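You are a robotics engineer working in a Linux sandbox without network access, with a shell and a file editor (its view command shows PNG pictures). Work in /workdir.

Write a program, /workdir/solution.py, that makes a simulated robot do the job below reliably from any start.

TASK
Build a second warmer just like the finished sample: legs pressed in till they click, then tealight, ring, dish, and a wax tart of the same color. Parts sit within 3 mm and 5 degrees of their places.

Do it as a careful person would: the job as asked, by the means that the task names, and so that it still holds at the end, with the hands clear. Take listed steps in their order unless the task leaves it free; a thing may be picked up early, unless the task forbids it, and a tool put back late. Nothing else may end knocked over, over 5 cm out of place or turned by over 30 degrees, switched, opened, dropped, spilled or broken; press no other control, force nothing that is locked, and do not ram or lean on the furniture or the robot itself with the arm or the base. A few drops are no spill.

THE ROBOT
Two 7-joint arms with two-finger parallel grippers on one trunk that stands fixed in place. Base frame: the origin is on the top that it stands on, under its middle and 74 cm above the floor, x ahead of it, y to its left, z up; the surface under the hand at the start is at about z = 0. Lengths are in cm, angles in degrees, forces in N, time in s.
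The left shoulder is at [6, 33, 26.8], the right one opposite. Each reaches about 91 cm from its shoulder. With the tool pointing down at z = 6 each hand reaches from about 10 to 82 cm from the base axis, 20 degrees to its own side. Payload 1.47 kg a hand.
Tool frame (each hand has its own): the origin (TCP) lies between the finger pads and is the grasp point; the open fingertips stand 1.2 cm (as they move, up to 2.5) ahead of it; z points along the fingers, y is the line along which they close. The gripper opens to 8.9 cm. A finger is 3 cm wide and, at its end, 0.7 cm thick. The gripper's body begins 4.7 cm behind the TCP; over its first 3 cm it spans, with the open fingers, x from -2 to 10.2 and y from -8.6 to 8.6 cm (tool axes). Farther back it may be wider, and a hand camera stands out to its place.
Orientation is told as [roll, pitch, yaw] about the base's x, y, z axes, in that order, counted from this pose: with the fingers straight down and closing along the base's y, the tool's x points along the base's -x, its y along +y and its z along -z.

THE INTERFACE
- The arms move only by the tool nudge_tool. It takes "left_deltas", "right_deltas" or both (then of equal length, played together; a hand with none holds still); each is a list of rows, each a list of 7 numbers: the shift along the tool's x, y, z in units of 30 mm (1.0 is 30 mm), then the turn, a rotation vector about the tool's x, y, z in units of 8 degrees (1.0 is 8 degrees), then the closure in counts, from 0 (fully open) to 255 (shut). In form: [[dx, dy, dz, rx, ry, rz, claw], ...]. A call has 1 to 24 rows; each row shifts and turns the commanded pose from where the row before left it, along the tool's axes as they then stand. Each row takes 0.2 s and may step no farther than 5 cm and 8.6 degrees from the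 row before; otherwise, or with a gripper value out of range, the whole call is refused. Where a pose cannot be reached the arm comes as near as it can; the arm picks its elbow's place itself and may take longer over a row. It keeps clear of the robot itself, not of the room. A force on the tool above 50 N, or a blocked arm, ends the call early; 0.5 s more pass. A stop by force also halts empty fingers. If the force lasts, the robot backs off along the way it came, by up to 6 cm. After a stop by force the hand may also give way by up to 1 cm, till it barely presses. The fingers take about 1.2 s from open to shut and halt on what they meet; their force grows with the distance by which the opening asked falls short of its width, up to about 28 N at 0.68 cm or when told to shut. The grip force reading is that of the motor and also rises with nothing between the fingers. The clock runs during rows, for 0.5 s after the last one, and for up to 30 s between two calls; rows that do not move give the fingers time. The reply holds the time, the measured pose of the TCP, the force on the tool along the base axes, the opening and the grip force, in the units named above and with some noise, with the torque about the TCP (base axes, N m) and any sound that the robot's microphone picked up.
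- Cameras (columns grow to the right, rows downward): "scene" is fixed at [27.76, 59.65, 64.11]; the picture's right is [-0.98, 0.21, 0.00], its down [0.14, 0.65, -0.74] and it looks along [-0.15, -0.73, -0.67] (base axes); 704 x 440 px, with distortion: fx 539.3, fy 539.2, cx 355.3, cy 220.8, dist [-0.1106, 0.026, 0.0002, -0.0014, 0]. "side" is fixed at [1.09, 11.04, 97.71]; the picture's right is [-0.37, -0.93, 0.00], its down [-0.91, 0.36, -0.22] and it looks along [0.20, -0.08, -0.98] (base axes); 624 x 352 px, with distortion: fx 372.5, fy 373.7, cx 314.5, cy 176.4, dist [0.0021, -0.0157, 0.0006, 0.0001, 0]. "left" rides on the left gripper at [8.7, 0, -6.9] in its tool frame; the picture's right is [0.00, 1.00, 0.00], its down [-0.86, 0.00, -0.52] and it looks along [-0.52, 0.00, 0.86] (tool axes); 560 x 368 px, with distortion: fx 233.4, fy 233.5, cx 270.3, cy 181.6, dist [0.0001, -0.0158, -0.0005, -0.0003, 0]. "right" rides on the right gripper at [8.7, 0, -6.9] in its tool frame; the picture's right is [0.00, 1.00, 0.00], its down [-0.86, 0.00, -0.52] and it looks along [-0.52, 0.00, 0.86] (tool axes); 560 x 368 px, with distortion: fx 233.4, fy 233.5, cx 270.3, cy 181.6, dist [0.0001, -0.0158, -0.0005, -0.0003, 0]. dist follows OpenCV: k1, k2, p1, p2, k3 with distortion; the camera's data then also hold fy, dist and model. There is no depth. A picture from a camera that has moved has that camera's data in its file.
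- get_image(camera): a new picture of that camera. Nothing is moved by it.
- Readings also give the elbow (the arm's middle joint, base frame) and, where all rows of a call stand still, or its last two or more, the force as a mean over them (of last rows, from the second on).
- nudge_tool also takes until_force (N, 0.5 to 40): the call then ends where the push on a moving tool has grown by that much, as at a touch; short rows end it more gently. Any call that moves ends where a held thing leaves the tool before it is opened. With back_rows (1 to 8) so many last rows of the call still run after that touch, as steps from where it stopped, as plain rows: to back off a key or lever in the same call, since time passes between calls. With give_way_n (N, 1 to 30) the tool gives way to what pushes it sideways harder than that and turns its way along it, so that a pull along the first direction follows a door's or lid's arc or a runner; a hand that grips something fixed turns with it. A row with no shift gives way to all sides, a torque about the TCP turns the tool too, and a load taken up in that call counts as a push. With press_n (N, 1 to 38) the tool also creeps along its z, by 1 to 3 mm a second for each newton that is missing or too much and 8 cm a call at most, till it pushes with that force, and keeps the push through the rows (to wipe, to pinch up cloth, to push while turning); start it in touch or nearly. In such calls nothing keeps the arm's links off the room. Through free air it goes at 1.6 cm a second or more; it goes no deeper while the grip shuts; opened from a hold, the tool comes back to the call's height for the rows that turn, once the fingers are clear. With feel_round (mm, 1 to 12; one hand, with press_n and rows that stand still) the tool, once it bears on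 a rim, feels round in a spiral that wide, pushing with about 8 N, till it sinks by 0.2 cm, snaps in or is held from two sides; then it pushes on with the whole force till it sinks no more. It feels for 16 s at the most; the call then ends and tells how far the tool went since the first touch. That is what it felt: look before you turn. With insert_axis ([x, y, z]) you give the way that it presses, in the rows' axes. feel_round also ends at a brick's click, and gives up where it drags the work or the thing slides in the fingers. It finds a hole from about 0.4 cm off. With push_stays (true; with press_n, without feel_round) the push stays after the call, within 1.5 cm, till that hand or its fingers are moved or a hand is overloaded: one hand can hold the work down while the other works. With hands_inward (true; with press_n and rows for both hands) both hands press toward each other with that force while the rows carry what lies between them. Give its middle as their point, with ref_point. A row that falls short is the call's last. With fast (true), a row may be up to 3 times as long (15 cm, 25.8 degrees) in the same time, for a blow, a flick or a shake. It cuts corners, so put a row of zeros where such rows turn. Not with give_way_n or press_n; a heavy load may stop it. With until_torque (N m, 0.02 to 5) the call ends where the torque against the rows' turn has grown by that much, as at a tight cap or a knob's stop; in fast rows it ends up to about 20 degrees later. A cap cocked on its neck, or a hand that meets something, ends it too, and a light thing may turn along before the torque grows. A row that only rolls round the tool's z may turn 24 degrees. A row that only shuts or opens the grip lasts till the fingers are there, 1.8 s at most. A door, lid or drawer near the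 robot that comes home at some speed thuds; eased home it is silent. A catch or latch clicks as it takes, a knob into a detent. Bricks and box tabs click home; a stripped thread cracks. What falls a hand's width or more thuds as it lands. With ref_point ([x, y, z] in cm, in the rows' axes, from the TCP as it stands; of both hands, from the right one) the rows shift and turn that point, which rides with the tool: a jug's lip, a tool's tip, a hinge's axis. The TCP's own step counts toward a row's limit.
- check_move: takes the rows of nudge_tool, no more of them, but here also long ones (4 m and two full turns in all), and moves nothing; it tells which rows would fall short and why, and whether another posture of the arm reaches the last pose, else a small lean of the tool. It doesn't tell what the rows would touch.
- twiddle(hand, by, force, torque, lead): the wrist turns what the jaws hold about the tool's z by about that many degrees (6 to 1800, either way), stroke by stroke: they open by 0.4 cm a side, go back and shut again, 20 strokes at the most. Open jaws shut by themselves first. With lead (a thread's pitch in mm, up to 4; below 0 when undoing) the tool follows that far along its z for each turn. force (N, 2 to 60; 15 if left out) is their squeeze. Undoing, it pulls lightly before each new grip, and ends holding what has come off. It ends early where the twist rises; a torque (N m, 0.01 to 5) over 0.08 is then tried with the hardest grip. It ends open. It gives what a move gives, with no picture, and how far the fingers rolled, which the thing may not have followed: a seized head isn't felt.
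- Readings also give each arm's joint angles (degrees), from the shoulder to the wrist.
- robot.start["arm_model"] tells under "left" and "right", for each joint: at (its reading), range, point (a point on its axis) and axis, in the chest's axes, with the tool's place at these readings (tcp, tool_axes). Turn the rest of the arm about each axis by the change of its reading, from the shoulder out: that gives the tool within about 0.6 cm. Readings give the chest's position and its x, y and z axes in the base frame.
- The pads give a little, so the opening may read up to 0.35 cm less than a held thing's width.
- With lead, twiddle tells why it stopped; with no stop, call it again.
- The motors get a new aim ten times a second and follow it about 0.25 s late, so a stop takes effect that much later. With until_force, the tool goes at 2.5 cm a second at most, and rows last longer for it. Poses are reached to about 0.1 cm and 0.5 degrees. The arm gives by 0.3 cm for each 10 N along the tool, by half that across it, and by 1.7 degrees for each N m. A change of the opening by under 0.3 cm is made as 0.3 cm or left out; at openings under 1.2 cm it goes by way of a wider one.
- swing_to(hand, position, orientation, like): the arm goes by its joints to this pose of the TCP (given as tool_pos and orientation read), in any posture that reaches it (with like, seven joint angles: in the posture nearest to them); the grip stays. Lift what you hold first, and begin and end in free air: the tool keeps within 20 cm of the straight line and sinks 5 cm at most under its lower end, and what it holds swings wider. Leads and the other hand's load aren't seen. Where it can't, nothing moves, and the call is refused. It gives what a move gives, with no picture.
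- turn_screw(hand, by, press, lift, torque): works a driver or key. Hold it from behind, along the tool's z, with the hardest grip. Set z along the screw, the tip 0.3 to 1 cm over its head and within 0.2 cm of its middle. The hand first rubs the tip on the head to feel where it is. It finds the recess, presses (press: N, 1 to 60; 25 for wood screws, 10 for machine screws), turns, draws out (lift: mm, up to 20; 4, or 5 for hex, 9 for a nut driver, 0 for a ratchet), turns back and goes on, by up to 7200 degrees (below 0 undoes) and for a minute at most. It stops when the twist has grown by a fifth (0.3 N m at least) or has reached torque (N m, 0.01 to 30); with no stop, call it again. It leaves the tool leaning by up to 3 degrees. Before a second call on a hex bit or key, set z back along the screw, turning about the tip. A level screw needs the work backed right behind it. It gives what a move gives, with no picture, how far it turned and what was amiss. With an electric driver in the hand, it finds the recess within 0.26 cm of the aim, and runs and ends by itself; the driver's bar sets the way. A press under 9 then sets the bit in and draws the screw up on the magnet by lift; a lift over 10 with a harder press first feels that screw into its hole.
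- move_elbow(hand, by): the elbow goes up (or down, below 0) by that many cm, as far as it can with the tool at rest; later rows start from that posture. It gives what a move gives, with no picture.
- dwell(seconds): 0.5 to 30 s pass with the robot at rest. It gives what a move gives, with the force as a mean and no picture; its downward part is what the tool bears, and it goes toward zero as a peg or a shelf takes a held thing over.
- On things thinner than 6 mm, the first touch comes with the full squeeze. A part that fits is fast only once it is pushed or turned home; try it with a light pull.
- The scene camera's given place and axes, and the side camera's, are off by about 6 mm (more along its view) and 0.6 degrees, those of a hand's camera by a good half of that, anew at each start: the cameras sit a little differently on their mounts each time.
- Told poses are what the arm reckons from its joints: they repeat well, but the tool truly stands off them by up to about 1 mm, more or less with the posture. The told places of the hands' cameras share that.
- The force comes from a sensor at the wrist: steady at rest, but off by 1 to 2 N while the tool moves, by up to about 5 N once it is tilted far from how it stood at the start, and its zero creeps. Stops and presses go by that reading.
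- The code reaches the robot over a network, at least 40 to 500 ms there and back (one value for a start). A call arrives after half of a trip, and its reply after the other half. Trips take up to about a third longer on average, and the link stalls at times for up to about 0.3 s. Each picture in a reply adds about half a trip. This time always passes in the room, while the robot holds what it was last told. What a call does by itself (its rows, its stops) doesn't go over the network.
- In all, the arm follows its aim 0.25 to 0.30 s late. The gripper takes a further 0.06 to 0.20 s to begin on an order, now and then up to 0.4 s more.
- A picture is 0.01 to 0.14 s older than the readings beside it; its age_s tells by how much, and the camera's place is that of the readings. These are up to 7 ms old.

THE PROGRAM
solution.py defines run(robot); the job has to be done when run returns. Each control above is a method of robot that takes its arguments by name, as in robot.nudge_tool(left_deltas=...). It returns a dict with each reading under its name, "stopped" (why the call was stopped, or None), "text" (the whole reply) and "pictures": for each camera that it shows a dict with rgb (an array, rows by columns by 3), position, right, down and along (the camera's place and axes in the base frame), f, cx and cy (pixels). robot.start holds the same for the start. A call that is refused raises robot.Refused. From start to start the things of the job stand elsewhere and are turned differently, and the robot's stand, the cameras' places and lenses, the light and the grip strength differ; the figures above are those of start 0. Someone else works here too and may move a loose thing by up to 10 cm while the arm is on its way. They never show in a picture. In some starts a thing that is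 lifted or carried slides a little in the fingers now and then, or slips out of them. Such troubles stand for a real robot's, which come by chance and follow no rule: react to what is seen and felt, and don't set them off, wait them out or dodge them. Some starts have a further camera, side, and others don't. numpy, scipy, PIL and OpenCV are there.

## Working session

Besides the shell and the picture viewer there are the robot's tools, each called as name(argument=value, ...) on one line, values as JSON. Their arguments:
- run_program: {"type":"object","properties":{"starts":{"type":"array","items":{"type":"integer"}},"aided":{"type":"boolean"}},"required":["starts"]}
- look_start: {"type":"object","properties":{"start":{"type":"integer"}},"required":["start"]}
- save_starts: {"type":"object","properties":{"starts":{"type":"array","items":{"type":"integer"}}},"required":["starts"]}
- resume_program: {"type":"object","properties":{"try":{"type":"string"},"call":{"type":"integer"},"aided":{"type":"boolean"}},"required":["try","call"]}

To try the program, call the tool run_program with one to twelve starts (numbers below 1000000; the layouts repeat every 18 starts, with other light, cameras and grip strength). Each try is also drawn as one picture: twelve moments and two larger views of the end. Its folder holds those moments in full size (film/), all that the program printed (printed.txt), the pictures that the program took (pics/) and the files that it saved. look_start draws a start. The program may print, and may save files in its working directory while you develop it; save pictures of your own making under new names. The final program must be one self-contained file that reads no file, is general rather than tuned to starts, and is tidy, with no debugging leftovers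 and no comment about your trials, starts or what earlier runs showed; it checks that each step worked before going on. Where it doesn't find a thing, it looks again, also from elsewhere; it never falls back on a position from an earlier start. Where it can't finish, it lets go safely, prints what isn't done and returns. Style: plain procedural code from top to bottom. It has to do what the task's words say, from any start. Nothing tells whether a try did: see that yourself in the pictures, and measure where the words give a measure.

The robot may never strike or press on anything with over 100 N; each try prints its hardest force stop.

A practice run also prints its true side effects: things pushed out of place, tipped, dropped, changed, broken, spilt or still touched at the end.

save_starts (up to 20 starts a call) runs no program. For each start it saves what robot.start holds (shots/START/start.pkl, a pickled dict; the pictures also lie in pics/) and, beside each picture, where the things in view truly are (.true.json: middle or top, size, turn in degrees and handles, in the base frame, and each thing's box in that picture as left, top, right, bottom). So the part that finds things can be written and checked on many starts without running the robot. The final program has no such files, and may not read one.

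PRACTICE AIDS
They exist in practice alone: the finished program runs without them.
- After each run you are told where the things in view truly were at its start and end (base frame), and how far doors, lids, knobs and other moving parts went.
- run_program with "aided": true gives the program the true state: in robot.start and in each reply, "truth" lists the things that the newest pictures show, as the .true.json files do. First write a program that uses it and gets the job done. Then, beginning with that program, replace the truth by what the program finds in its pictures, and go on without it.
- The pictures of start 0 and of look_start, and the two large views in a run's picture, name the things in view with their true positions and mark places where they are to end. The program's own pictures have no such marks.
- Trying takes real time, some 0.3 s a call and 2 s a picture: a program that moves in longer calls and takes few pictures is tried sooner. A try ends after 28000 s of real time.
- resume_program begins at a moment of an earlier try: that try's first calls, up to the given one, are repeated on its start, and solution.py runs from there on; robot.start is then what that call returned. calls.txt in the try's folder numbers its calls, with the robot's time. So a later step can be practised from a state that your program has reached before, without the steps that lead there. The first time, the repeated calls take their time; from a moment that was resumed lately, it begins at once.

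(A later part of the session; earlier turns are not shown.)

```bash
cd /workdir && ls runs/068_start191; head -5 runs/068_start191/calls.txt; grep -n -i "stop\|force" runs/068_start191/moves.txt | head -30; cat dev/loop.sh; cat dev/p9_dev.py; cat dev/build.py
```

```text
calls.txt
data.pkl
film
film.png
log.txt
moves.txt
pics
printed.txt
solution.py
1 0.9 s nudge_tool
2 2.3 s nudge_tool
3 2.5 s check_move
4 8.0 s nudge_tool
5 11.1 s nudge_tool
4:363.6 left 1 {'until_force': 7} [12.02, 79.96, 33.05] [-0.1, 0.1, -105.2] F [0.2, -0.3, -0.1] w 8.87 q56 -1 80 el 56  
8:373.2 right 1 {'until_force': 7} [33.9, -7.97, 37.94] [0.0, 25.1, 0.0] F [0.6, 0.3, -0.2] w 8.87 q56 -32 120 el 42  
11:379.8 right 1 {'until_force': 7} [36.05, -40.01, 38.03] [-0.1, 25.2, -150.3] F [0.7, 0.4, 0.5] w 8.87 q56 -40 91 el 37  
14:383.8 right 1 {'until_force': 7} [33.94, -23.93, 37.98] [0.2, 25.3, 150.2] F [0.5, 1.2, -0.7] w 8.87 q56 -31 86 el 50  
17:389.5 right 1 {'until_force': 7} [29.99, -50.03, 37.99] [-0.1, 25.0, 89.9] F [0.5, 1.6, -1.1] w 8.87 q56 -46 105 el 48  
20:393.7 right 1 {'until_force': 7} [12.04, -80.04, 32.96] [-0.1, -0.1, 105.1] F [0.3, 0.5, 0.2] w 8.87 q56 -66 118 el 39  
24:405.5 left 1 {'until_force': 7} [33.99, 8.02, 38.14] [-0.1, 24.7, 0.0] F [0.6, 0.1, -0.5] w 8.87 q56 14 109 el 56  
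27:412.1 left 1 {'until_force': 7} [35.9, 40.02, 37.99] [-0.3, 25.1, 150.1] F [0.3, -0.4, -0.1] w 8.87 q56 15 75 el 51  
30:416.3 left 1 {'until_force': 7} [33.96, 24.02, 38.09] [0.2, 25.2, -149.7] F [0.3, -0.3, -0.2] w 8.87 q56 25 82 el 42  
33:420.5 left 1 {'until_force': 7} [29.98, 49.98, 37.98] [0.0, 24.8, -90.3] F [0.5, -0.2, -0.2] w 8.87 q56 9 78 el 46  
36:432.0 left 1 {'until_force': 7} [26.68, -12.21, 18.22] [0.1, 0.1, 120.1] F [0.5, -0.3, -0.2] w 8.87 q56 44 71 el 49  
41:442.5 left 1 {'until_force': 7} [12.01, 80.1, 33.06] [0.0, 0.4, -105.1] F [0.5, -0.3, -0.4] w 8.87 q56 0 79 el 56  
44:447.6 right 1 {'until_force': 7} [25.43, -48.92, 13.14] [0.0, -0.1, 134.9] F [0.4, 0.3, -0.1] w 8.87 q56 -55 80 el 39  
53:453.5 right 1 {'until_force': 7} [24.97, -48.3, 10.87] [0.1, -14.8, 134.8] F [0.3, -0.1, 0.3] w 7.41 q56 -48 83 el 42  
55:457.5 right 3 {'until_force': 6} [24.09, -47.38, 6.03] [0.1, -14.8, 134.8] F [0.3, -0.1, 0.6] w 7.41 q56 -56 76 el 42  
56:459.1 right 4 {'until_force': 5} [23.74, -47.0, 4.24] [0.1, -14.8, 134.9] F [0.8, 0.0, 0.6] w 7.41 q56 -60 73 el 42  
57:461.0 right 6 {'until_force': 4} [23.61, -46.94, 3.69] [-0.1, -15.0, 135.1] F [0.4, 0.1, 0.4] w 7.41 q56 -60 72 el 42  
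62:470.0 right 1 {'until_force': 7} [24.11, -8.05, 21.05] [-0.2, -14.7, -84.1] F [0.1, 0.7, -1.3] w 5.92 q56 -33 85 el 52  
64:472.6 right 2 {'until_force': 5} [23.3, -8.12, 20.8] [13.9, -10.3, -87.8] F [0.1, 1.1, -1.1] w 5.92 q56 -42 81 el 51  
69:486.6 right 1 {'until_force': 7} [26.6, -6.91, 23.23] [-0.1, -0.1, -150.2] F [0.3, 0.7, 0.0] w 3.19 q56 -28 72 el 52  
72:491.5 right 1 {'until_force': 7} [24.22, -5.52, 23.41] [0.0, 0.0, -90.0] F [0.6, 0.3, -0.2] w 3.19 q56 -35 78 el 49  
75:494.9 right 1 {'until_force': 7} [24.15, -7.79, 21.14] [-0.1, -0.1, -86.1] F [0.5, 0.5, -0.2] w 3.19 q56 -39 78 el 47  
77:499.9 right 4 {'until_force': 6} [24.15, -7.77, 15.09] [-0.1, -0.1, -86.1] F [0.5, 0.5, 0.1] w 7.32 q56 -44 67 el 48  
78:501.4 right 4 {'until_force': 5} [24.15, -7.77, 13.19] [-0.1, -0.1, -86.1] F [0.3, 0.7, 0.1] w 7.32 q56 -46 64 el 49  
79:503.4 right 6 {'until_force': 4} [24.16, -7.75, 12.62] [-0.1, -0.1, -86.1] F [0.6, 0.5, -0.1] w 7.32 q56 -47 62 el 49  
81:506.4 right 3 {} [24.18, -7.78, 12.59] [-0.1, 0.0, -86.1] F [0.4, 0.4, 0.0] w 5.8 q56 -47 62 el 49  stopped in row 2 (right hand): the force on the tool passed its limit at 50 N (the readings are from after the stop); the commanded pose is now the measured one
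83:510.8 right 2 {'until_force': 7} [24.14, -7.75, 21.22] [-0.1, -0.4, -86.1] F [0.4, 0.6, -0.7] w 5.8 q56 -38 78 el 48  
85:513.4 right 2 {'until_force': 5} [24.29, -8.37, 20.85] [-1.6, 2.4, -69.5] F [0.5, 0.3, -0.5] w 5.8 q56 -41 80 el 45  
90:527.4 right 1 {'until_force': 7} [26.6, -6.8, 23.2] [0.0, -0.2, -150.2] F [0.4, 0.7, 0.1] w 3.19 q56 -27 72 el 52  
93:532.0 right 1 {'until_force': 7} [24.27, -5.55, 23.27] [0.0, -0.1, -90.0] F [0.5, 0.4, -0.1] w 3.19 q56 -35 78 el 49  
#!/bin/bash
# loop.sh RUN SHOT KIND SEED REPS OFF
cd /workdir; python3 dev/build.py "$(cat dev/x_resume.py)" "_RESTORE=lambda: _restore('$1',$2)" "_KIND='$3'; _SEED=$4; _REPS=$5; _OFF=$6; _FIRST=${7:-0}" "$(cat dev/x_loop.py)"


import pickle, time, traceback
_shots=[]; _truth=[None]
_NAME={'base':'warmer base','ring':'warmer ring','dish':'warmer dish','tealight':'tall tealight','tart':'pink wax tart','leg':'brass leg','lying':'brass leg'}
def note(*a,truth=None):
    def f(x):
        if isinstance(x,(float,np.floating)): return f'{x:.2f}'
        if isinstance(x,np.ndarray): return '['+' '.join(f'{v:.2f}' for v in x.ravel())+']'
        return str(x)
    extra=''
    if truth and _truth[0]:
        ref=[x for x in a if isinstance(x,np.ndarray) and x.shape==(3,)][-1]
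        ts=[t for t in _truth[0] if t['name']==_NAME[truth]]
        if ts:
            t=min(ts,key=lambda t:gap(t['centre'],ref)); foot=np.array(t['centre'])-[0,0,t['size'][2]/2*(truth!='lying')]
            extra=f" | err {f(ref-foot)} tilt {t['tilt']} yaw {(t['yaw']+90)%120:.0f}"
    with open('log.txt','a') as o: print(f"{now.reading['t']:.0f} #{len(_shots)-1}",*map(f,a),extra,file=o)
def take_picture(hand):
    r=now.robot.get_image(camera=hand); d=dict(r['pictures'][hand]); d['rgb']=np.array(d['rgb'])
    d.update(hand=hand,tool=measured(hand),opening=opening(hand),truth=r.get('truth'),mount=now.mount[hand].copy(),t=now.reading['t'],base=now.base,filled=list(now.filled),placed=list(now.placed),load=now.load and (now.load.kind,now.load.pose),wax=getattr(now,'wax',None))
    _shots.append(d); _truth[0]=r.get('truth')
    return develop(hand,d,d['tool'],d['opening'])
_run=run; _print=print
def print(*a,**k):
    if 'file' not in k: note('PRINT',*a)
    _print(*a,**k)
def run(robot):
    try: _run(robot)
    finally:
        with open('data.pkl','wb') as o: pickle.dump(_shots,o)
        note('cpu',time.process_time())
_play=play; _calls=[0]
def play(hand,rows,**o):
    r=_play(hand,rows,**o)
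    with open('moves.txt','a') as f: _print(f"{r['t']:.1f}",hand,len(rows),o,r[hand+'_tool_pos'],r[hand+'_orientation'],'F',r[hand+'_ft_force'],'w',r[hand+'_gripper_width'],'q56',*[round(v) for v in r[hand+'_joint angles'][4:6]],'el',round(r[hand+'_elbow'][2]),r.get('heard') or '',r['stopped'] or '',file=f)
    return r
def vnote(*a):
    with open('moves.txt','a') as f: _print(f"{now.reading['t']:.1f}",*[np.round(x,1) if isinstance(x,(float,np.ndarray)) else x for x in a],file=f)

_play2=play; _rng=[None]
def play(hand,rows,**o):
    load=now.load
    if _DROP and load and load.hand==hand and not o and any(rows[0][:6]):
        if _rng[0] is None: _rng[0]=np.random.default_rng(int(abs(now.sample[0]*1000+now.base[0][1]*1e5)))
        if not hasattr(load,'drop_at'):
            p,n,lo,hi=_DROP.get(load.kind,(0,0,1,2))
            load.drop_at=int(_rng[0].integers(lo,hi)) if _rng[0].random()<p and sum(k==load.kind for k,_ in now.drops)<n else 10**9
        if load.drop_at<len(rows) or (load.drop_at<1000 and getattr(load,'lined',0)):
            k=min(load.drop_at,len(rows)-1,20); claw=int(np.interp(opening(hand)+0.9,[0,0.8,1.89,5.41,7.21,8.87],[255,230,200,100,50,0]))
            _play2(hand,rows[:k]+[r[:6]+[claw] for r in rows[k:k+3]]); r=_play2(hand,[[0]*6+[claw]]*2+[[0]*6+[255]]*8)
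            note('FORCED DROP',load.kind,measured(hand)[0]); r['stopped']='forced drop'; _after(load.kind,hand); return r
        load.drop_at-=len(rows)
    return _play2(hand,rows,**o)
_line_up=line_up
def line_up(*a):
    now.load.lined=1
    return _line_up(*a)

def _after(kind,hand):
    if not _truth[0]: return
    now.robot.dwell(seconds=2.5); seen={}
    for cam in ('scene',hand):
        for t in now.robot.get_image(camera=cam).get('truth') or []:
            if t['name'].endswith(kind if kind!='tart' else 'wax tart') and (kind!='leg' or t['tilt']>3): seen[str(t['centre'])]=t
    note('DROP ended',*[f"{t['name'][:6]} {np.round(np.array(t['centre'])-now.base[0]*[1,1,0],1)} tilt {t['tilt']};" for t in seen.values()])
import sys,re
parts=['p0_head','p1_motion','p2_see','p3_plan','p4_job']
s=''.join(open(f'/workdir/dev/{n}.py').read() for n in parts)
if 'final' in sys.argv: s=''.join(l for l in s.splitlines(True) if not l.rstrip().endswith('# dev'))
else:
    s+=open('/workdir/dev/p9_dev.py').read()+'\n_DROP={}\n'+'\n'.join(sys.argv[1:])+'\n'
compile(s,'solution.py','exec'); open('/workdir/solution.py','w').write(s); print(len(s.splitlines()),'lines')
```

```bash
cd /workdir && sed -n 74,86p runs/068_start191/moves.txt; grep -n "passed its limit" runs/*/moves.txt | cut -c1-170 | tail; cat dev/x_loop.py; cat dev/p1_motion.py
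```

```text
493.9 right 2 {} [24.14, -7.83, 21.11] [0.0, 0.1, -86.1] F [0.2, 0.5, 0.0] w 3.19 q56 -39 77 el 47  
494.9 right 1 {'until_force': 7} [24.15, -7.79, 21.14] [-0.1, -0.1, -86.1] F [0.5, 0.5, -0.2] w 3.19 q56 -39 78 el 47  
496.4 right 1 {} [24.14, -7.79, 21.13] [-0.1, -0.1, -86.1] F [0.5, 0.5, -0.1] w 7.32 q56 -39 78 el 47  
499.9 right 4 {'until_force': 6} [24.15, -7.77, 15.09] [-0.1, -0.1, -86.1] F [0.5, 0.5, 0.1] w 7.32 q56 -44 67 el 48  
501.4 right 4 {'until_force': 5} [24.15, -7.77, 13.19] [-0.1, -0.1, -86.1] F [0.3, 0.7, 0.1] w 7.32 q56 -46 64 el 49  
503.4 right 6 {'until_force': 4} [24.16, -7.75, 12.62] [-0.1, -0.1, -86.1] F [0.6, 0.5, -0.1] w 7.32 q56 -47 62 el 49  
505.5 right 1 {} [24.17, -7.74, 12.63] [-0.1, -0.1, -86.1] F [0.2, 0.5, 0.2] w 5.89 q56 -47 62 el 49  
506.4 right 3 {} [24.18, -7.78, 12.59] [-0.1, 0.0, -86.1] F [0.4, 0.4, 0.0] w 5.8 q56 -47 62 el 49  stopped in row 2 (right hand): the force on the tool passed its limit at 50 N (the readings are from after the stop); the commanded pose is now the measured one
506.4 check right 2 [24.2 -7.8 11.9] -86.1 [21, 12] every row is in reach
510.8 right 2 {'until_force': 7} [24.14, -7.75, 21.22] [-0.1, -0.4, -86.1] F [0.4, 0.6, -0.7] w 5.8 q56 -38 78 el 48  
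512.2 right 1 {} [24.17, -7.75, 20.82] [-0.1, -0.4, -84.9] F [0.4, 0.6, -0.6] w 5.8 q56 -39 77 el 47  
513.4 right 2 {'until_force': 5} [24.29, -8.37, 20.85] [-1.6, 2.4, -69.5] F [0.5, 0.3, -0.5] w 5.8 q56 -41 80 el 45  
517.3 right 11 {} [24.28, -8.37, 20.84] [-1.6, 2.4, -69.5] F [0.6, 0.3, 0.0] w 0.0 q56 -41 80 el 45  
runs/032_start28/moves.txt:1070:1842.0 right 3 {} [23.12, -17.15, 12.36] [-0.4, -15.1, -89.9] F [-2.3, -0.6, 0.4] w 3.96 q56 -30 68 el 53  stopped in row 3 (right hand): 
runs/068_start191/moves.txt:81:506.4 right 3 {} [24.18, -7.78, 12.59] [-0.1, 0.0, -86.1] F [0.4, 0.4, 0.0] w 5.8 q56 -47 62 el 49  stopped in row 2 (right hand): the forc
_rg=np.random.default_rng(_SEED); _armed=[0]
def _truth_of(kind):
    seen={}
    for cam in ('scene','right','left'):
        for t in now.robot.get_image(camera=cam).get('truth') or []:
            if t['name']==_NAME[kind]: seen=t
        if seen: break
    return seen and kind[:4]+ f"{np.round((np.array(seen['centre'])-now.base[0]*[1,1,0])@now.base[1],1)} tilt {seen['tilt']} z {seen['foot_top_z']}"
_sos=set_on_seat
def set_on_seat(tool):
    hand,kind=now.load.hand,now.load.kind
    if not (_armed[0] and kind==_KIND): return _sos(tool)
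    _armed[0]=0
    h=_rg.uniform(1.8,PARTS[kind].hover) if _rg.random()<.7 else PARTS[kind].hover
    off=np.r_[_rg.normal(size=2)*_OFF,0]*(1 if kind!='tealight' or h>9 else .3); rot=np.radians(_rg.normal(size=3)*[4,4,5])*(min(h/3,2))*(kind!='tealight' or h>9)
    part=chain(tool,now.load.pose); part=(part[0]+off+h*UP,spin(rot)@part[1])
    move(hand,[chain(part,inverse(now.load.pose))],2.0,until_force=5)
    claw=closure(opening(hand)+0.6); play(hand,[[0]*6+[claw]]*3+[[0]*6+[255]]*8)
    now.robot.dwell(seconds=2.5)
    note('LOOP drop h',h,'off',off[:2],'rot',np.degrees(rot),'->',_truth_of(kind))
    check_load(); return _sos(tool)
def _try(step,*a):
    for attempt in range(8):
        try:
            if attempt: recover()
            check_load(); step(*a); return True
        except (Setback,now.robot.Refused) as e:
            note('setback',e)
            if 'was not found' in str(e): return False
    return False
def stack_up_to(kind):
    if kind in now.placed: return
    if kind!=_KIND: return _in(kind)
    if globals().get('_FIRST'):
        now.on_warmer=now.shaken=True; now.drops=[(kind,now.base[0])]; t=now.reading['t']; ok=_try(_in,kind); note('LOOP end',ok,round(now.reading['t']-t),'s',_truth_of(kind),_truth_of(STACK[max(STACK.index(kind)-1,0)]))
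        if not ok or not _REPS: raise KeyboardInterrupt
        now.placed.remove(kind); _try(_off,kind)
    for rep in range(_REPS):
        _armed[0]=1; now.drops=[]; now.failures=[]; now.searched=[]; t=now.reading['t']
        ok=_try(_in,kind); note('LOOP end',ok,round(now.reading['t']-t),'s',_truth_of(kind),_truth_of(STACK[max(STACK.index(kind)-1,0)]))
        if not ok or kind=='tart': break
        now.placed.remove(kind); now.sightings[kind]=[]
        if rep<_REPS-1 and not _try(_off,kind): break
    raise KeyboardInterrupt
def _off(kind):
    if now.load: return
    held=held_pose(kind,0)
    choices=[(cost+effort(hand,tool),hand,tool) for hand in HANDS for cost,_,_,angle,tool in seat_choices(hand,kind,held)]
    for _,hand,tool in shortlist(choices):
        if go_to(hand,raised(tool,PARTS[kind].hover),[tool]):
            set_opening(hand,PARTS[kind].gape); lift(kind,hand,close_on(kind,hand,held,tool)); return
_run1=run
def run(robot):
    try: _run1(robot)
    except KeyboardInterrupt: pass
print=lambda *a,**k: _print(*a,**k) if 'file' in k else note('PRINT',*a)

# ---------------------------------------------------------------- poses

def turn(axis, degrees):
    return Rotation.from_euler(axis, degrees, degrees=True).as_matrix()


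def spin(vector):
    return Rotation.from_rotvec(vector).as_matrix()


def spin_between(first, second):
    """Rotation vector, in the first axes, that leads to the second."""
    return Rotation.from_matrix(first.T @ second).as_rotvec()


def unit(vector):
    return vector / (np.linalg.norm(vector) + 1e-9)


def bearing(vector):
    return float(np.degrees(np.arctan2(vector[1], vector[0])))


def heading(degrees):
    return np.array([np.cos(np.radians(degrees)), np.sin(np.radians(degrees)), 0.0])


def gap(first, second):
    """Distance between two points, seen from above."""
    return float(np.hypot(first[0] - second[0], first[1] - second[1]))


def chain(outer, inner):
    return outer[0] + outer[1] @ inner[0], outer[1] @ inner[1]


def place(pose, points):
    return pose[0] + np.asarray(points, float) @ pose[1].T


def inverse(pose):
    return -pose[1].T @ pose[0], pose[1].T


def raised(pose, height):
    return pose[0] + height * UP, pose[1]


def backed(pose, distance):
    return pose[0] - distance * pose[1][:, 2], pose[1]


def lying(position, direction):
    """The pose of a part that lies with its axis in this direction and its x axis upward."""
    across = unit(np.cross(direction, UP))
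    return position, np.array([np.cross(across, direction), across, direction]).T


def tool_axes(yaw, lean=0.0):
    """Fingers down and camera behind; a lean above 0 tips the fingers toward the camera's side."""
    return turn("z", yaw) @ turn("y", lean) @ TOOL_DOWN


def tool_yaw(axes):
    return bearing(axes[:, 1]) - 90


def tip_length(opening):
    """How far the fingertips stand ahead of the TCP."""
    return float(np.interp(opening, [0, 2, 3.8, 5, 6, 7.5, 8.9], [2.5, 2.55, 2.47, 2.33, 2.15, 1.77, 1.25]))


def wrist_wind(hand, pose, near=180.0):
    """Turn of the wrist: its joint ends at 0 and 360, where the camera faces the shoulder."""
    wrist = pose[0] - 24.7 * pose[1][:, 2]
    wind = SIDE[hand] * (tool_yaw(pose[1]) - bearing(wrist - SHOULDER[hand]))
    return near + (wind - near + 180) % 360 - 180


def wrist_balls(hand, pose):
    """Points along the wrist's pitch axis, whose housing stands out toward the shoulder."""
    along, joint = pose[1][:, 2], pose[0] - 24.7 * pose[1][:, 2]
    across = unit(np.cross(along, (SHOULDER[hand] - joint) * [1, 1, 0]))
    return joint + 7.6 * np.cross(across, along) + np.outer((0, -4.5, 4.5), across)


def wrist_fold(reach, along):
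    """How well the hand is folded back from the line of the forearm; near 0 the wrist may flip over."""
    length, outward = np.linalg.norm(reach), unit(reach * [1, 1, 0])
    slope = np.arcsin(reach[2] / length) - np.arccos(np.clip((344 + length ** 2) / (70.2 * length), -1, 1)) - 0.22
    return along @ (np.sin(slope) * outward - np.cos(slope) * UP) + 0.5 * abs(along @ np.cross(UP, outward))


def strain(hand, pose):
    """How awkward a pose is for the arm: 0 when easy, infinite when out of the question."""
    reach, wind = wrist_balls(hand, pose)[0] - SHOULDER[hand], abs(wrist_wind(hand, pose) - 180)
    length = np.linalg.norm(reach)
    if not 9.6 < length < 63.5 or wind > 168:
        return np.inf
    fold = wrist_fold(reach, pose[1][:, 2])
    if fold < 0.1:
        return np.inf
    stretch = np.interp(length, [9.6, 10.4, 20, 57, 65], [8, 2.4, 0, 0, 2])
    return stretch + max(0, wind - 140) / 15 + 5 * max(0, 0.3 - fold)


# ---------------------------------------------------------------- moving

def measured(hand):
    angles = now.reading[hand + "_orientation"]
    return np.array(now.reading[hand + "_tool_pos"], float), turn("xyz", angles) @ TOOL_DOWN


def opening(hand):
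    return now.reading[hand + "_gripper_width"]


def rows_through(hand, poses, step, swing):
    """Rows that lead from the hand's aim through the poses, each within step and swing."""
    rows, (position, axes) = [], now.aim[hand]
    for next_position, next_axes in poses:
        shift, twist = next_position - position, spin_between(axes, next_axes)
        count = int(max(np.linalg.norm(shift) / step, np.degrees(np.linalg.norm(twist)) / swing)) + 1
        for _ in range(count):
            row = np.r_[axes.T @ shift / count / 3, np.degrees(twist) / count / 8]
            rows.append([float(value) for value in row] + [now.claw[hand]])
            axes = axes @ spin(twist / count)
        position, axes = next_position, next_axes
    return rows


def play(hand, rows, **options):
    now.parked.discard(hand)
    now.reading = now.robot.nudge_tool(**{hand + "_deltas": rows}, **options)
    now.clicked = now.clicked or any(sound in str(now.reading.get("heard")) for sound in ("snap", "click"))
    return now.reading


def move(hand, poses, step=4.5, **options):
    """Go through the poses in straight lines, and tell whether the last one was reached."""
    rows = rows_through(hand, poses, step, 8.0)
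    for first in range(0, len(rows), 24):
        if play(hand, rows[first:first + 24], **options)["stopped"]:
            break
    goal, (position, axes) = poses[-1], measured(hand)
    twist = spin_between(goal[1], axes)
    arrived = (not now.reading["stopped"] and np.linalg.norm(position - goal[0]) < 0.5
               and np.linalg.norm(twist) < np.radians(3))
    # The joints settle a little off their aim each time, so the aim follows the readings only slowly.
    trust = 0.35 if arrived and np.linalg.norm(position - goal[0]) < 0.2 else 1.0
    now.aim[hand] = goal[0] + trust * (position - goal[0]), goal[1] @ spin(trust * twist)
    return arrived


def nudge(hand, shift, twist):
    """One short step from wherever the hand is told to be: a shift by the base axes, a turn by its own."""
    row = np.r_[measured(hand)[1].T @ shift / 3, np.degrees(twist) / 8]
    play(hand, [[float(value) for value in row] + [now.claw[hand]]])
    now.aim[hand] = measured(hand)


def closure(width):
    return int(np.interp(width, [0, 0.8, 1.89, 5.41, 7.21, FULL_OPENING], [255, 230, 200, 100, 50, 0]))


def set_opening(hand, width):
    now.claw[hand] = closure(width)
    play(hand, [[0, 0, 0, 0, 0, 0, now.claw[hand]]])
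```

```bash
cd /workdir && cat dev/p0_head.py; grep -n "5[01][0-9] #\|49[0-9] #" runs/068_start191/log.txt | cut -c1-220
```

```text
"""Build a wax warmer like the sample: three legs, tealight, ring, dish and a matching wax tart.

Lengths are in cm and angles in degrees.  A pose is a pair (position, axes), with the axes as
the columns of a matrix.  Everything is found with the two hand cameras.
"""
from collections import namedtuple
from contextlib import suppress
from itertools import product
from types import SimpleNamespace

import cv2
import numpy as np
from scipy import ndimage
from scipy.spatial.transform import Rotation

# The robot
HANDS = ("right", "left")
SIDE = {"left": 1, "right": -1}
SHOULDER = {"left": np.array([6.0, 33.0, 26.8]), "right": np.array([6.0, -33.0, 26.8])}
TOOL_DOWN = np.diag([-1.0, 1.0, -1.0])
CAMERA_AT = np.array([8.7, 0.0, -6.9])
CAMERA_ALONG = np.array([-0.517, 0.0, 0.856])
FULL_OPENING = 8.87
WRIST_RADIUS = 5.2
ROBOT_FEET = ((0, 0), (6, 33), (6, -33))
ROBOT_BALLS = np.array([(0, 0, 1, 4.9), (4.6, 1.4, 9, 1.9), (4.6, -1.4, 9, 1.9), (1.5, 0, 8, 3.2)]
                       + [(-1.5, 0, height, 2.5) for height in range(10, 60, 3)]
                       + [(6, y, height, 4.4) for y in (33, -33) for height in range(2, 28, 3)])
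PARKING = ((12.0, 80.0, 255), (20.0, 62.0, 230))
SURVEY_VIEWS = ((34, 8, 0), (36, 40, 150), (34, 24, 210), (30, 50, 270))
MOUNT_SPREAD = np.array([0.4, 0.4, 0.7, 0.007, 0.007, 0.007])
UP = np.array([0.0, 0.0, 1.0])
WORK_AREA = ((-2, 78), (-82, 70))
CELL = 0.3

# The parts.  A part's pose is that of the middle of its foot; seat is the foot's height in the
# finished warmer.  The fingers take it depth below its top, open to gape and then reading width.
# From hover above the seat, the camera sees both the held part and the warmer.
Part = namedtuple("Part", "radius height seat depth gape width hover")
PARTS = {
    "leg": Part(0.8, 9.2, 1.7, 4.0, 3.2, 1.2, 3.5),
    "tealight": Part(1.9, 2.1, 1.65, 1.0, 5.4, 3.73, 11.5),
    "ring": Part(4.5, 0.8, 9.6, 0.68, 4.0, 2.45, 9.5),
    "dish": Part(3.0, 2.6, 8.8, 1.0, 7.4, 5.9, 8.5),
    "tart": Part(1.5, 1.7, 9.3, 0.9, 4.6, 2.95, 7.0),
}
STACK = ("tealight", "ring", "dish", "tart")
LEG_SHOULDER = 7.9
END_GRIPS = ((0.3, -35), (0.3, -25), (0.0, -12), (-0.3, 0), (0.0, 12), (0.6, 25),
             (8.4, -35), (8.4, -25), (9.0, -12), (8.6, 0), (9.5, 0), (8.8, 12), (8.6, 25))
FINGER_STOP = {"dish": 10.4, "tart": 11.05}
PLAY_IN_FINGERS = {"leg": (0.07, 0.07, 0.4, 1, 1, 0), "ring": (0.3, 0.3, 0.3, 3, 3, 4),
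                   **dict.fromkeys(("tealight", "dish", "tart"), (0.05, 0.05, 0.4, 0, 0, 0))}
BULK_HEIGHT = 27.0

# How things look from afar.  Each zone is a ring round the thing's axis: its height, inner and
# outer radius, a kind of surface, and the shares of that surface that count as wrong and as right.
LOOKS = {
    "sample": [(15, 0, 1.1, "colored", 0.2, 0.8), (15, 3.3, 4.2, "grey", 0.2, 0.7), (15.3, 1.9, 3.0, "grey", 0.3, 0.8)],
    "base": [(2.4, 0, 5.2, "dark", 0.4, 0.9), (2.4, 6.2, 7.5, "dark", 0.8, 0.25)],
    "ring": [(1.2, 2.8, 4.2, "dark", 0.3, 0.85), (1.2, 0, 1.9, "dark", 0.8, 0.25), (1.2, 5.0, 6.0, "dark", 0.8, 0.25)],
    "dish": [(2.4, 0, 1.9, "white", 0.1, 0.6), (2.4, 2.1, 2.9, "white", 0.2, 0.8), (2.4, 3.6, 4.6, "white", 0.5, 0.1),
             (2.4, 0, 2.5, "brass", 0.1, 0.02)],
    "tealight": [(1.9, 0, 1.5, "white", 0.3, 0.9), (1.9, 2.1, 3.0, "white", 0.5, 0.1)],
    "tart": [(1.5, 0, 1.2, "wax", 0.2, 0.9), (1.5, 2.2, 3.0, "wax", 0.5, 0.1)],
    "leg": [(3.5, 0, 0.5, "brass", 0.05, 0.5), (6, 0, 0.5, "brass", 0.05, 0.5), (8.5, 0, 0.5, "brass", 0.05, 0.5),
            (6, 1.3, 2.2, "brass", 0.6, 0.35), (2, 1.2, 2.3, "white", 0.1, 0.4)],
    "dropped tealight": [(2.6, 0, 1.0, "grey", 0.3, 0.8), (2.6, 2.7, 3.7, "grey", 0.5, 0.15)],
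    "fallen leg": [(0.7, 0, 0.45, "brass", 0.2, 0.7), (0.7, 3, 4, "brass", 0.02, 0.1),
                   (0.7, 1.3, 3.8, "wood", 0.2, 0.6)],
}

# How things look from near.  An edge is the outline of a profile of (radius, height) turned round
# an upright axis.  Inside it the channel is higher (sign 1) or lower (-1) than outside, or either (0).
# It may count only on its near or far side, or only when seen from above or below.
Edge = namedtuple("Edge", "profile channel sign side at weight solid face", defaults=(0, 0, (0, 0, 0), 1.0, False, 0))
NEAR, FAR, ABOVE, BELOW = 1, -1, 1, -1
HOLES = [(3.6, 0.0, 0.0), (-1.8, 3.118, 0.0), (-1.8, -3.118, 0.0)]
LEG_PROFILE = ((0.78, 0.7), (0.78, 0.9), (0.58, 1.3), (0.58, 7.9), (0.28, 7.9), (0.28, 8.7), (0.08, 9.2))
EDGES = {
    "base": [Edge(((5.48, 2.4),), "blue", 1, FAR), Edge(((5.48, 2.4),), "light", 0, NEAR),
             Edge(((1.98, 2.4),), "light", -1, FAR, weight=0.5)]
            + [Edge(((0.41, 2.4),), "light", -1, at=hole, weight=3.0) for hole in HOLES],
    "leg": [Edge(LEG_PROFILE, "blue", -1, solid=True), Edge(LEG_PROFILE[:2], "blue", -1, NEAR, weight=2.0)],
    "tealight": [Edge(((1.69, 1.95),), "light", 1)],
    "ring": [Edge(((2.5, 0.8),), "light", 1, NEAR), Edge(((2.5, 0.0),), "light", 1, FAR)]
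            + [Edge(((0.35, 0.8),), "light", -1, at=hole, weight=2.0) for hole in HOLES]
            + [Edge(((4.5, 0.0), (4.5, 0.8)), "light", -1)],
    "dish": [Edge(((2.69, 2.6),), "light", -1), Edge(((3.0, 2.6),), "light", 1)],
    "tart": [Edge(((1.215, 0.0), (1.425, 1.7)), "tint", 1)],
}

# The same for parts that have been dropped, and the tilts at which they can come to rest.
DROPPED_EDGES = {
    "tealight": [Edge(((1.9, 0.0), (1.9, 2.1)), "light", weight=0.5),
                 Edge(((1.85, 0.0),), "blue", weight=0.5, face=BELOW),
                 Edge(((1.75, 0.0),), "light", weight=0.5, face=BELOW),
                 Edge(((1.69, 1.95),), "light", face=ABOVE),
                 Edge(((0.08, 2.0), (0.08, 2.6)), "light", -1, weight=6.0, face=ABOVE)],
    "dish": [Edge(((3.0, 1.6), (3.0, 2.6)), "light", 1),
             Edge(((2.69, 2.6),), "light", -1, face=ABOVE),
             Edge(((1.5, 0.0),), "light", face=BELOW)],
    "tart": [Edge(((1.15, 0.0), (1.42, 0.6), (1.45, 1.7)), "tint", 1)],
}
LANDINGS = {"tealight": (0, 90, 180), "dish": (0, 180), "tart": (0, 69, 90, 180)}

# Where a part may come to rest on the warmer: its distance from the axis, its height and its outward tilt.
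PERCHES = {
    "tealight": ((0, 1.65, 0), (0.1, 2.3, 22), (1.0, 2.1, -12), (3.6, 2.4, 0)),
    "ring": ((0, 10.9, 0), (0.8, 10.4, 10), (0.8, 10.4, -10), (4.8, 2.4, 25), (8.8, 1.1, 18)),
    "dish": ((0, 8.8, 0), (0.3, 9.0, -12), (0.6, 9.4, -25)),
}

now = SimpleNamespace()


class Setback(Exception):
    """A step did not work out; the text tells what was amiss."""

13:492 #13 work 0.70 [24.18 -8.19 0.05] 93.94  | err [-0.02 -0.09 0.05] tilt 0 yaw 95
14:492 #13 seated dish 0.92 [-0.01 -0.01 -0.01] 0.06 [24.18 -8.20 8.84]  | err [0.08 0.10 0.04] tilt 0 yaw 113
15:492 #13 LOOP end True 60 s dish[-0.  -0.1 10.1] tilt 0 z [8.8, 11.4] ring[ 0. -0. 10.] tilt 0 z [9.6, 10.4] 
16:496 #14 pregrasp dish 0.87 [24.18 -8.17 8.83]  | err [0.08 0.13 0.03] tilt 0 yaw 113
17:511 #15 load dish 0.62 [0.05 -0.01 0.28] in tool [-0.44 0.03 3.53] [24.20 -8.21 17.70]  | err [-0.00 0.09 0.10] tilt 1 yaw 109
18:511 #15 work 0.66 [24.25 -8.18 -0.04] 94.95  | err [0.05 -0.08 -0.04] tilt 0 yaw 95
19:517 #15 LOOP drop h 8.50 off [0.04 -0.48] rot [1.93 1.88 15.76] -> dish[-0.  -0.  10.1] tilt 0 z [8.8, 11.4] 
20:517 #15 setback the dish slipped out of the fingers 
```

```bash
cd /workdir && bash dev/loop.sh 055_start191 26 tealight 3 4 0.6 && cat dev/x_resume.py
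```

```text
2109 lines
def _restore(run,i,**more):
    D=pickle.load(open(f'/workdir/runs/{run}/data.pkl','rb'))
    for d in D[:i+1]: now.mount[d['hand']]=d['mount']
    for h in HANDS:
        if not now.mount[h].any():
            S=[d for d in D[9:18] if d['hand']==h][:4]
            note('recal',h,refine(EDGES['base'],[develop(h,d,d['tool'],d['opening']) for d in S],(S[0]['base'][0]*[1,1,0],S[0]['base'][1]),(1,1,0,0,0,10),22,calibrate=True)[0],now.mount[h])
    d=D[i]; now.base=d['base']; now.filled=list(d['filled']); now.placed=list(d['placed']); now.wax=d['wax']; now.calibrated=set(HANDS)
    now.sample=np.array([99.,99,0]); now.standing=[]; now.bulk=np.full((300,520),20.); vars(now).update(more)
def get_ready():
    if not now.base: _RESTORE()
    survey(); find_work()
    for kind,p in now.drops: expect(kind,p)
_il=install_leg; _in=stack_up_to
def install_leg(n):
    if len(now.filled)<n or not now.clicked and n>_DONE[0]: _il(n)
_DONE=[0]
_gr=get_ready
def get_ready():
    _gr(); _DONE[0]=len(now.filled)
def stack_up_to(kind):
    if kind not in now.placed and not globals().get('_LEGS_ONLY'): _in(kind)
_ct=center_tart
def center_tart():
    if not globals().get('_LEGS_ONLY'): _ct()
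```

resume_program(try="055_start191", call=191, aided=true)

```text
start 191: the program ran to its end; ended at 841 s after 385 calls; force stops 0; side effects: none; picture: runs/069_start191/film.png
truly, at the start (base frame, cm): warmer base middle [24.2, -8.1, 1.2], turned 5.0 degrees; tall tealight middle [24.8, 5.4, 1.1], turned -36.0 degrees; warmer ring middle [38.1, -26.7, 0.4], turned 52.0 degrees; warmer dish middle [23.6, -46.9, 1.3], turned 127.0 degrees; pink wax tart middle [52.5, 12.6, 0.9], turned -79.0 degrees; brass leg middle [33.1, 16.3, 5.9], turned -79.0 degrees; brass leg middle [34.0, 11.4, 5.9], turned -79.0 degrees; brass leg middle [35.0, 6.5, 5.9], turned -79.0 degrees; leg block middle [34.0, 11.4, 1.0], turned -79.0 degrees; sample warmer middle [45.0, -12.0, 7.7], turned -90.0 degrees; green wax tart middle [34.0, -37.0, 0.9], turned -90.0 degrees; ring rest middle [26.5, -27.0, 0.5], turned -90.0 degrees; leaflet middle [55.6, -50.0, 13.3], turned 90.0 degrees; teal party t-shirt middle [76.4, 23.0, 0.2], its own corners (two of the hem, then the upper outer ends) [[99.5, 39.7, 0.2], [99.5, 6.4, 0.2], [64.9, -2.2, 0.3], [64.9, 48.2, 0.3]], the middle of its top edge [56.1, 23.0, 0.2], 100% lying open; carousel turntable middle [73.0, -22.0, 10.3], turned 90.0 degrees
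truly, at the end (base frame, cm): warmer base middle [24.3, -8.1, 1.2], turned 4.0 degrees; tall tealight middle [24.5, -8.1, 3.2], turned -24.0 degrees; warmer ring middle [38.1, -26.7, 0.4], turned 52.0 degrees; warmer dish middle [23.6, -46.9, 1.3], turned 127.0 degrees; pink wax tart middle [52.5, 12.6, 0.9], turned -79.0 degrees; brass leg middle [24.0, -4.5, 6.3], turned -45.0 degrees; brass leg middle [21.3, -10.1, 6.3], turned -135.0 degrees; brass leg middle [27.5, -9.7, 6.3], turned -106.0 degrees; ring rest middle [26.5, -27.0, 0.5], turned -90.0 degrees; sample warmer middle [45.0, -12.0, 7.7], turned -90.0 degrees; leg block middle [34.0, 11.4, 1.0], turned -79.0 degrees; green wax tart middle [34.0, -37.0, 0.9], turned -90.0 degrees
```

```bash
cd /workdir && cut -c1-230 runs/069_start191/log.txt
```

```text
271 #-1 recal left 0.93 [-0.17 -0.44 -0.52 -0.00 0.01 -0.00] 
325 #7 survey [45.10 -12.10 0.00] [-0.03 0.39] standing 0 base 0.87 [24. -8.] leg 0.05 [22. -1.] tealight 0.95 [25.  5.] ring 0.96 [ 38. -27.] dish 0.95 [ 24. -47.] tart 0.93 [52. 13.] 
338 #8 work 0.88 [24.19 -7.96 0.03] 94.98  | err [-0.01 0.14 0.03] tilt 0 yaw 95
342 #9 recognize tealight 0.89 [24.79 5.52 0.00]  | err [-0.01 0.12 -0.05] tilt 0 yaw 54
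347 #9 grip tealight left cost 0.37 yaw -210.00 lean 0.00 crowd 0.01 at [0.40 -0.00 3.57] True 
348 #10 pregrasp tealight 0.89 [24.77 5.50 0.00]  | err [-0.03 0.10 -0.05] tilt 0 yaw 54
361 #11 load tealight 0.64 [0.03 0.06 -0.04] in tool [-0.40 -0.08 3.61] [24.26 -7.92 13.07]  | err [-0.04 0.08 -0.08] tilt 0 yaw 59
361 #11 work 0.96 [24.20 -7.98 0.02] 95.00  | err [0.00 0.12 0.02] tilt 0 yaw 95
370 #11 LOOP drop h 4.10 off [0.08 -0.10] rot [-0.00 -0.00 -0.00] -> teal[ 0.  -0.1  2.7] tilt 0 z [1.6, 3.7] 
370 #11 setback the tealight slipped out of the fingers 
380 #12 work 0.94 [24.20 -7.96 0.02] 94.91  | err [0.00 0.14 0.02] tilt 0 yaw 95
380 #12 seated tealight 0.67 [-0.02 -0.08 -0.00] 3.72 [24.19 -8.04 1.67]  | err [-0.01 0.06 0.02] tilt 0 yaw 51
389 #13 work 0.92 [24.23 -7.97 0.06] 94.94  | err [0.03 0.13 0.06] tilt 0 yaw 95
389 #13 seated tealight 0.89 [-0.01 -0.03 -0.01] 1.78 [24.21 -8.00 1.71]  | err [0.01 0.10 0.06] tilt 0 yaw 51
389 #13 LOOP end True 51 s teal[ 0.  -0.1  2.7] tilt 0 z [1.6, 3.7] teal[ 0.  -0.1  2.7] tilt 0 z [1.6, 3.7] 
399 #14 pregrasp tealight 0.82 [24.30 -8.04 1.73]  | err [0.10 0.06 0.08] tilt 0 yaw 51
415 #15 load tealight 0.57 [0.00 0.04 -0.09] in tool [-0.40 -0.08 3.66] [24.24 -7.93 13.10]  | err [0.04 0.07 0.05] tilt 0 yaw 52
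415 #15 work 0.96 [24.23 -7.95 0.03] 95.00  | err [0.03 0.15 0.03] tilt 0 yaw 95
422 #15 LOOP drop h 8.93 off [0.60 0.04] rot [-0.00 -0.00 -0.00] -> teal[0.3 0.1 3.2] tilt 22 z [1.3, 5.2] 
422 #15 setback the tealight slipped out of the fingers 
432 #16 work 0.88 [24.22 -7.96 0.03] 94.93  | err [0.02 0.14 0.03] tilt 0 yaw 95
432 #16 seated tealight 0.30 [0.13 0.20 0.00] 1.61 [24.35 -7.76 1.68]  | err [-0.15 0.24 -0.47] tilt 22 yaw 54
441 #17 work 0.83 [24.26 -7.96 0.09] 94.96  | err [0.06 0.14 0.09] tilt 0 yaw 95
441 #17 seated tealight 0.62 [0.30 -0.04 0.03] 3.50 [24.56 -7.99 1.77]  | err [0.06 0.01 -0.38] tilt 22 yaw 54
446 #18 work 0.81 [24.27 -7.97 0.04] 94.95  | err [0.07 0.13 0.04] tilt 0 yaw 95
446 #18 seated tealight 0.45 [0.29 0.16 0.04] 1.28 [24.56 -7.81 1.73]  | err [0.06 0.19 -0.42] tilt 22 yaw 54
446 #18 perched tealight 0.82 [0.49 0.41 2.16] 18.18 [24.89 -7.80 2.20]  | err [0.39 0.20 0.05] tilt 22 yaw 54
467 #18 take back tealight right 11.41 lean 0.00 -0.49 3.47 0 
468 #19 pregrasp tealight 0.72 [24.94 -7.98 2.18]  | err [0.44 0.02 0.03] tilt 22 yaw 54
478 #19 setback the fingers did not close on the tealight 
486 #20 work 0.88 [24.31 -8.16 -0.00] 94.15  | err [0.01 -0.06 -0.00] tilt 0 yaw 94
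486 #20 seated tealight 0.47 [0.29 0.09 -0.03] 1.90 [24.59 -8.07 1.62]  | err [-0.11 -0.07 -0.63] tilt 25 yaw 54
490 #21 work 0.90 [24.30 -8.18 0.01] 94.20  | err [0.00 -0.08 0.01] tilt 0 yaw 94
490 #21 seated tealight 0.61 [0.28 -0.28 0.01] 6.93 [24.59 -8.45 1.67]  | err [-0.11 -0.45 -0.58] tilt 25 yaw 54
499 #22 work 0.80 [24.34 -8.10 0.04] 94.17  | err [0.04 0.00 0.04] tilt 0 yaw 94
499 #22 seated tealight 0.48 [0.27 0.25 0.02] 2.89 [24.61 -7.85 1.70]  | err [-0.09 0.15 -0.55] tilt 25 yaw 54
499 #22 perched tealight 0.86 [0.67 0.58 2.33] 23.25 [25.20 -7.87 2.36]  | err [0.50 0.13 0.11] tilt 25 yaw 54
504 #22 take back tealight right 12.12 lean 0.00 -0.48 3.59 0 
505 #23 pregrasp tealight 0.72 [25.18 -7.88 2.34]  | err [0.48 0.12 0.09] tilt 25 yaw 54
512 #23 setback the fingers did not get round the tealight 
519 #24 work 0.90 [24.30 -8.15 0.01] 94.19  | err [0.00 -0.05 0.01] tilt 0 yaw 94
519 #24 seated tealight 0.49 [0.31 0.11 -0.02] 1.31 [24.61 -8.04 1.64]  | err [-0.09 -0.04 -0.61] tilt 25 yaw 54
524 #25 work 0.90 [24.33 -8.18 0.01] 94.17  | err [0.03 -0.08 0.01] tilt 0 yaw 94
524 #25 seated tealight 0.48 [0.23 -0.26 0.01] 6.47 [24.56 -8.43 1.67]  | err [-0.14 -0.43 -0.58] tilt 25 yaw 54
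533 #26 work 0.79 [24.32 -8.11 0.04] 94.22  | err [0.02 -0.01 0.04] tilt 0 yaw 94
533 #26 seated tealight 0.50 [0.24 0.21 0.01] 2.16 [24.56 -7.91 1.70]  | err [-0.14 0.09 -0.55] tilt 25 yaw 54
533 #26 perched tealight 0.81 [0.68 0.59 2.31] 22.82 [25.18 -7.88 2.35]  | err [0.48 0.12 0.10] tilt 25 yaw 54
550 #26 take back tealight left 17.44 lean 0.00 -0.50 3.58 0 
552 #27 pregrasp tealight 0.73 [25.13 -7.73 2.34]  | err [0.43 0.27 0.09] tilt 25 yaw 54
560 #27 setback the fingers did not get round the tealight 
566 #28 work 0.92 [24.27 -7.99 0.07] 94.40  | err [-0.03 0.11 0.07] tilt 0 yaw 94
566 #28 seated tealight 0.48 [-0.03 0.18 -0.00] 5.46 [24.24 -7.81 1.72]  | err [-0.46 0.19 -0.53] tilt 25 yaw 54
575 #29 work 0.79 [24.28 -7.98 0.08] 94.30  | err [-0.02 0.12 0.08] tilt 0 yaw 94
575 #29 seated tealight 0.56 [0.26 -0.02 0.01] 0.57 [24.54 -8.00 1.74]  | err [-0.16 0.00 -0.51] tilt 25 yaw 54
581 #30 work 0.84 [24.28 -7.98 0.05] 94.39  | err [-0.02 0.12 0.05] tilt 0 yaw 94
581 #30 seated tealight 0.56 [0.20 0.18 0.01] 1.26 [24.48 -7.80 1.71]  | err [-0.22 0.20 -0.54] tilt 25 yaw 54
581 #30 LOOP end True 171 s teal[0.4 0.2 3.3] tilt 25 z [1.2, 5.4] teal[0.4 0.2 3.3] tilt 25 z [1.2, 5.4] 
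587 #31 pregrasp tealight 0.64 [24.70 -7.78 1.77]  | err [0.00 0.22 -0.48] tilt 25 yaw 54
590 #31 setback the fingers did not get round the tealight 
596 #32 pregrasp tealight 0.68 [24.64 -7.80 1.79]  | err [-0.06 0.20 -0.46] tilt 25 yaw 54
599 #32 setback the fingers did not get round the tealight 
624 #33 pregrasp tealight 0.69 [24.71 -7.93 1.77]  | err [0.01 0.07 -0.48] tilt 25 yaw 54
628 #33 setback the fingers did not get round the tealight 
637 #34 pregrasp tealight 0.39 [24.59 -8.14 1.70]  | err [-0.11 -0.14 -0.55] tilt 25 yaw 54
637 #34 setback the tealight is no longer where it was 
647 #35 pregrasp tealight 0.78 [24.69 -7.96 1.75]  | err [-0.01 0.04 -0.50] tilt 25 yaw 54
650 #35 setback the fingers did not get round the tealight 
676 #36 pregrasp tealight 0.63 [24.68 -7.76 1.78]  | err [-0.02 0.24 -0.47] tilt 25 yaw 54
679 #36 setback the fingers did not get round the tealight 
693 #37 pregrasp tealight 0.41 [24.53 -7.87 1.73]  | err [-0.17 0.13 -0.52] tilt 25 yaw 54
693 #37 setback the tealight is no longer where it was 
703 #38 pregrasp tealight 0.52 [24.60 -7.86 1.71]  | err [-0.10 0.14 -0.54] tilt 25 yaw 54
719 #39 load tealight 0.31 [0.00 0.03 -0.09] in tool [-0.39 -0.08 3.70] [24.34 -7.89 13.12]  | err [-0.16 0.11 -0.63] tilt 25 yaw 53
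719 #39 work 0.96 [24.29 -7.98 0.03] 94.11  | err [-0.01 0.12 0.03] tilt 0 yaw 94
726 #39 LOOP drop h 11.50 off [-0.23 0.29] rot [-1.91 7.66 -2.00] -> teal[ 0.2 -0.7  3.3] tilt 26 z [1.2, 5.4] 
726 #39 setback the tealight slipped out of the fingers 
736 #40 work 0.89 [24.29 -7.99 0.04] 94.14  | err [-0.01 0.11 0.04] tilt 0 yaw 94
736 #40 seated tealight 0.45 [-0.36 -0.09 0.01] 6.24 [23.93 -8.08 1.70]  | err [-0.27 0.62 -0.55] tilt 26 yaw 51
745 #41 work 0.83 [24.31 -7.96 0.06] 94.12  | err [0.01 0.14 0.06] tilt 0 yaw 94
745 #41 seated tealight 0.33 [0.11 -0.28 0.02] 1.73 [24.42 -8.25 1.73]  | err [0.22 0.45 -0.52] tilt 26 yaw 51
749 #42 work 0.77 [24.32 -7.96 0.03] 94.19  | err [0.02 0.14 0.03] tilt 0 yaw 94
749 #42 seated tealight 0.29 [0.10 -0.30 -0.00] 1.17 [24.42 -8.26 1.68]  | err [0.22 0.44 -0.57] tilt 26 yaw 51
749 #42 perched tealight 0.76 [0.27 -0.94 2.32] 24.51 [24.16 -8.92 2.35]  | err [-0.04 -0.22 0.10] tilt 26 yaw 51
756 #42 take back tealight left 9.00 lean 0.00 -0.46 3.57 0 
757 #43 pregrasp tealight 0.70 [24.11 -8.93 2.33]  | err [-0.09 -0.23 0.08] tilt 26 yaw 51
768 #43 setback the tealight slipped out of the fingers 
774 #44 work 0.95 [24.28 -7.99 0.04] 94.09  | err [-0.02 0.11 0.04] tilt 0 yaw 94
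774 #44 seated tealight 0.65 [-0.02 0.00 0.00] 2.73 [24.27 -7.98 1.69]  | err [0.07 0.12 0.04] tilt 0 yaw 44
783 #45 work 0.90 [24.31 -7.96 0.04] 94.13  | err [0.01 0.14 0.04] tilt 0 yaw 94
783 #45 seated tealight 0.89 [-0.07 0.04 -0.01] 1.79 [24.24 -7.91 1.68]  | err [0.04 0.19 0.03] tilt 0 yaw 44
783 #45 LOOP end True 69 s teal[-0.  -0.2  2.7] tilt 0 z [1.6, 3.7] teal[-0.  -0.2  2.7] tilt 0 z [1.6, 3.7] 
794 #46 pregrasp tealight 0.74 [24.37 -7.93 1.72]  | err [0.17 0.17 0.07] tilt 0 yaw 44
810 #47 load tealight 0.66 [-0.02 -0.02 -0.04] in tool [-0.43 -0.12 3.73] [24.26 -8.02 13.15]  | err [0.06 0.08 0.10] tilt 1 yaw 44
810 #47 work 0.96 [24.30 -7.94 0.04] 94.26  | err [0.00 0.16 0.04] tilt 0 yaw 94
816 #47 LOOP drop h 11.24 off [0.33 -0.30] rot [-1.46 4.32 19.35] -> teal[ 0.2 -0.1  3.2] tilt 20 z [1.4, 4.9] 
816 #47 setback the tealight slipped out of the fingers 
826 #48 work 0.91 [24.29 -7.93 0.05] 94.21  | err [-0.01 0.17 0.05] tilt 0 yaw 94
826 #48 seated tealight 0.42 [0.10 0.04 -0.01] 7.23 [24.39 -7.88 1.68]  | err [-0.11 0.22 -0.47] tilt 20 yaw 66
835 #49 work 0.86 [24.30 -7.90 0.04] 94.22  | err [-0.00 0.20 0.04] tilt 0 yaw 94
835 #49 seated tealight 0.61 [0.19 -0.09 0.03] 3.68 [24.49 -8.00 1.71]  | err [-0.01 0.10 -0.44] tilt 20 yaw 66
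840 #50 work 0.80 [24.32 -7.92 0.05] 94.26  | err [0.02 0.18 0.05] tilt 0 yaw 94
840 #50 seated tealight 0.49 [0.17 0.06 0.02] 2.29 [24.49 -7.86 1.72]  | err [-0.01 0.24 -0.43] tilt 20 yaw 66
840 #50 LOOP end True 35 s teal[ 0.2 -0.1  3.2] tilt 20 z [1.4, 4.9] teal[ 0.2 -0.1  3.2] tilt 20 z [1.4, 4.9] 
840 #50 cpu 26.69 
```

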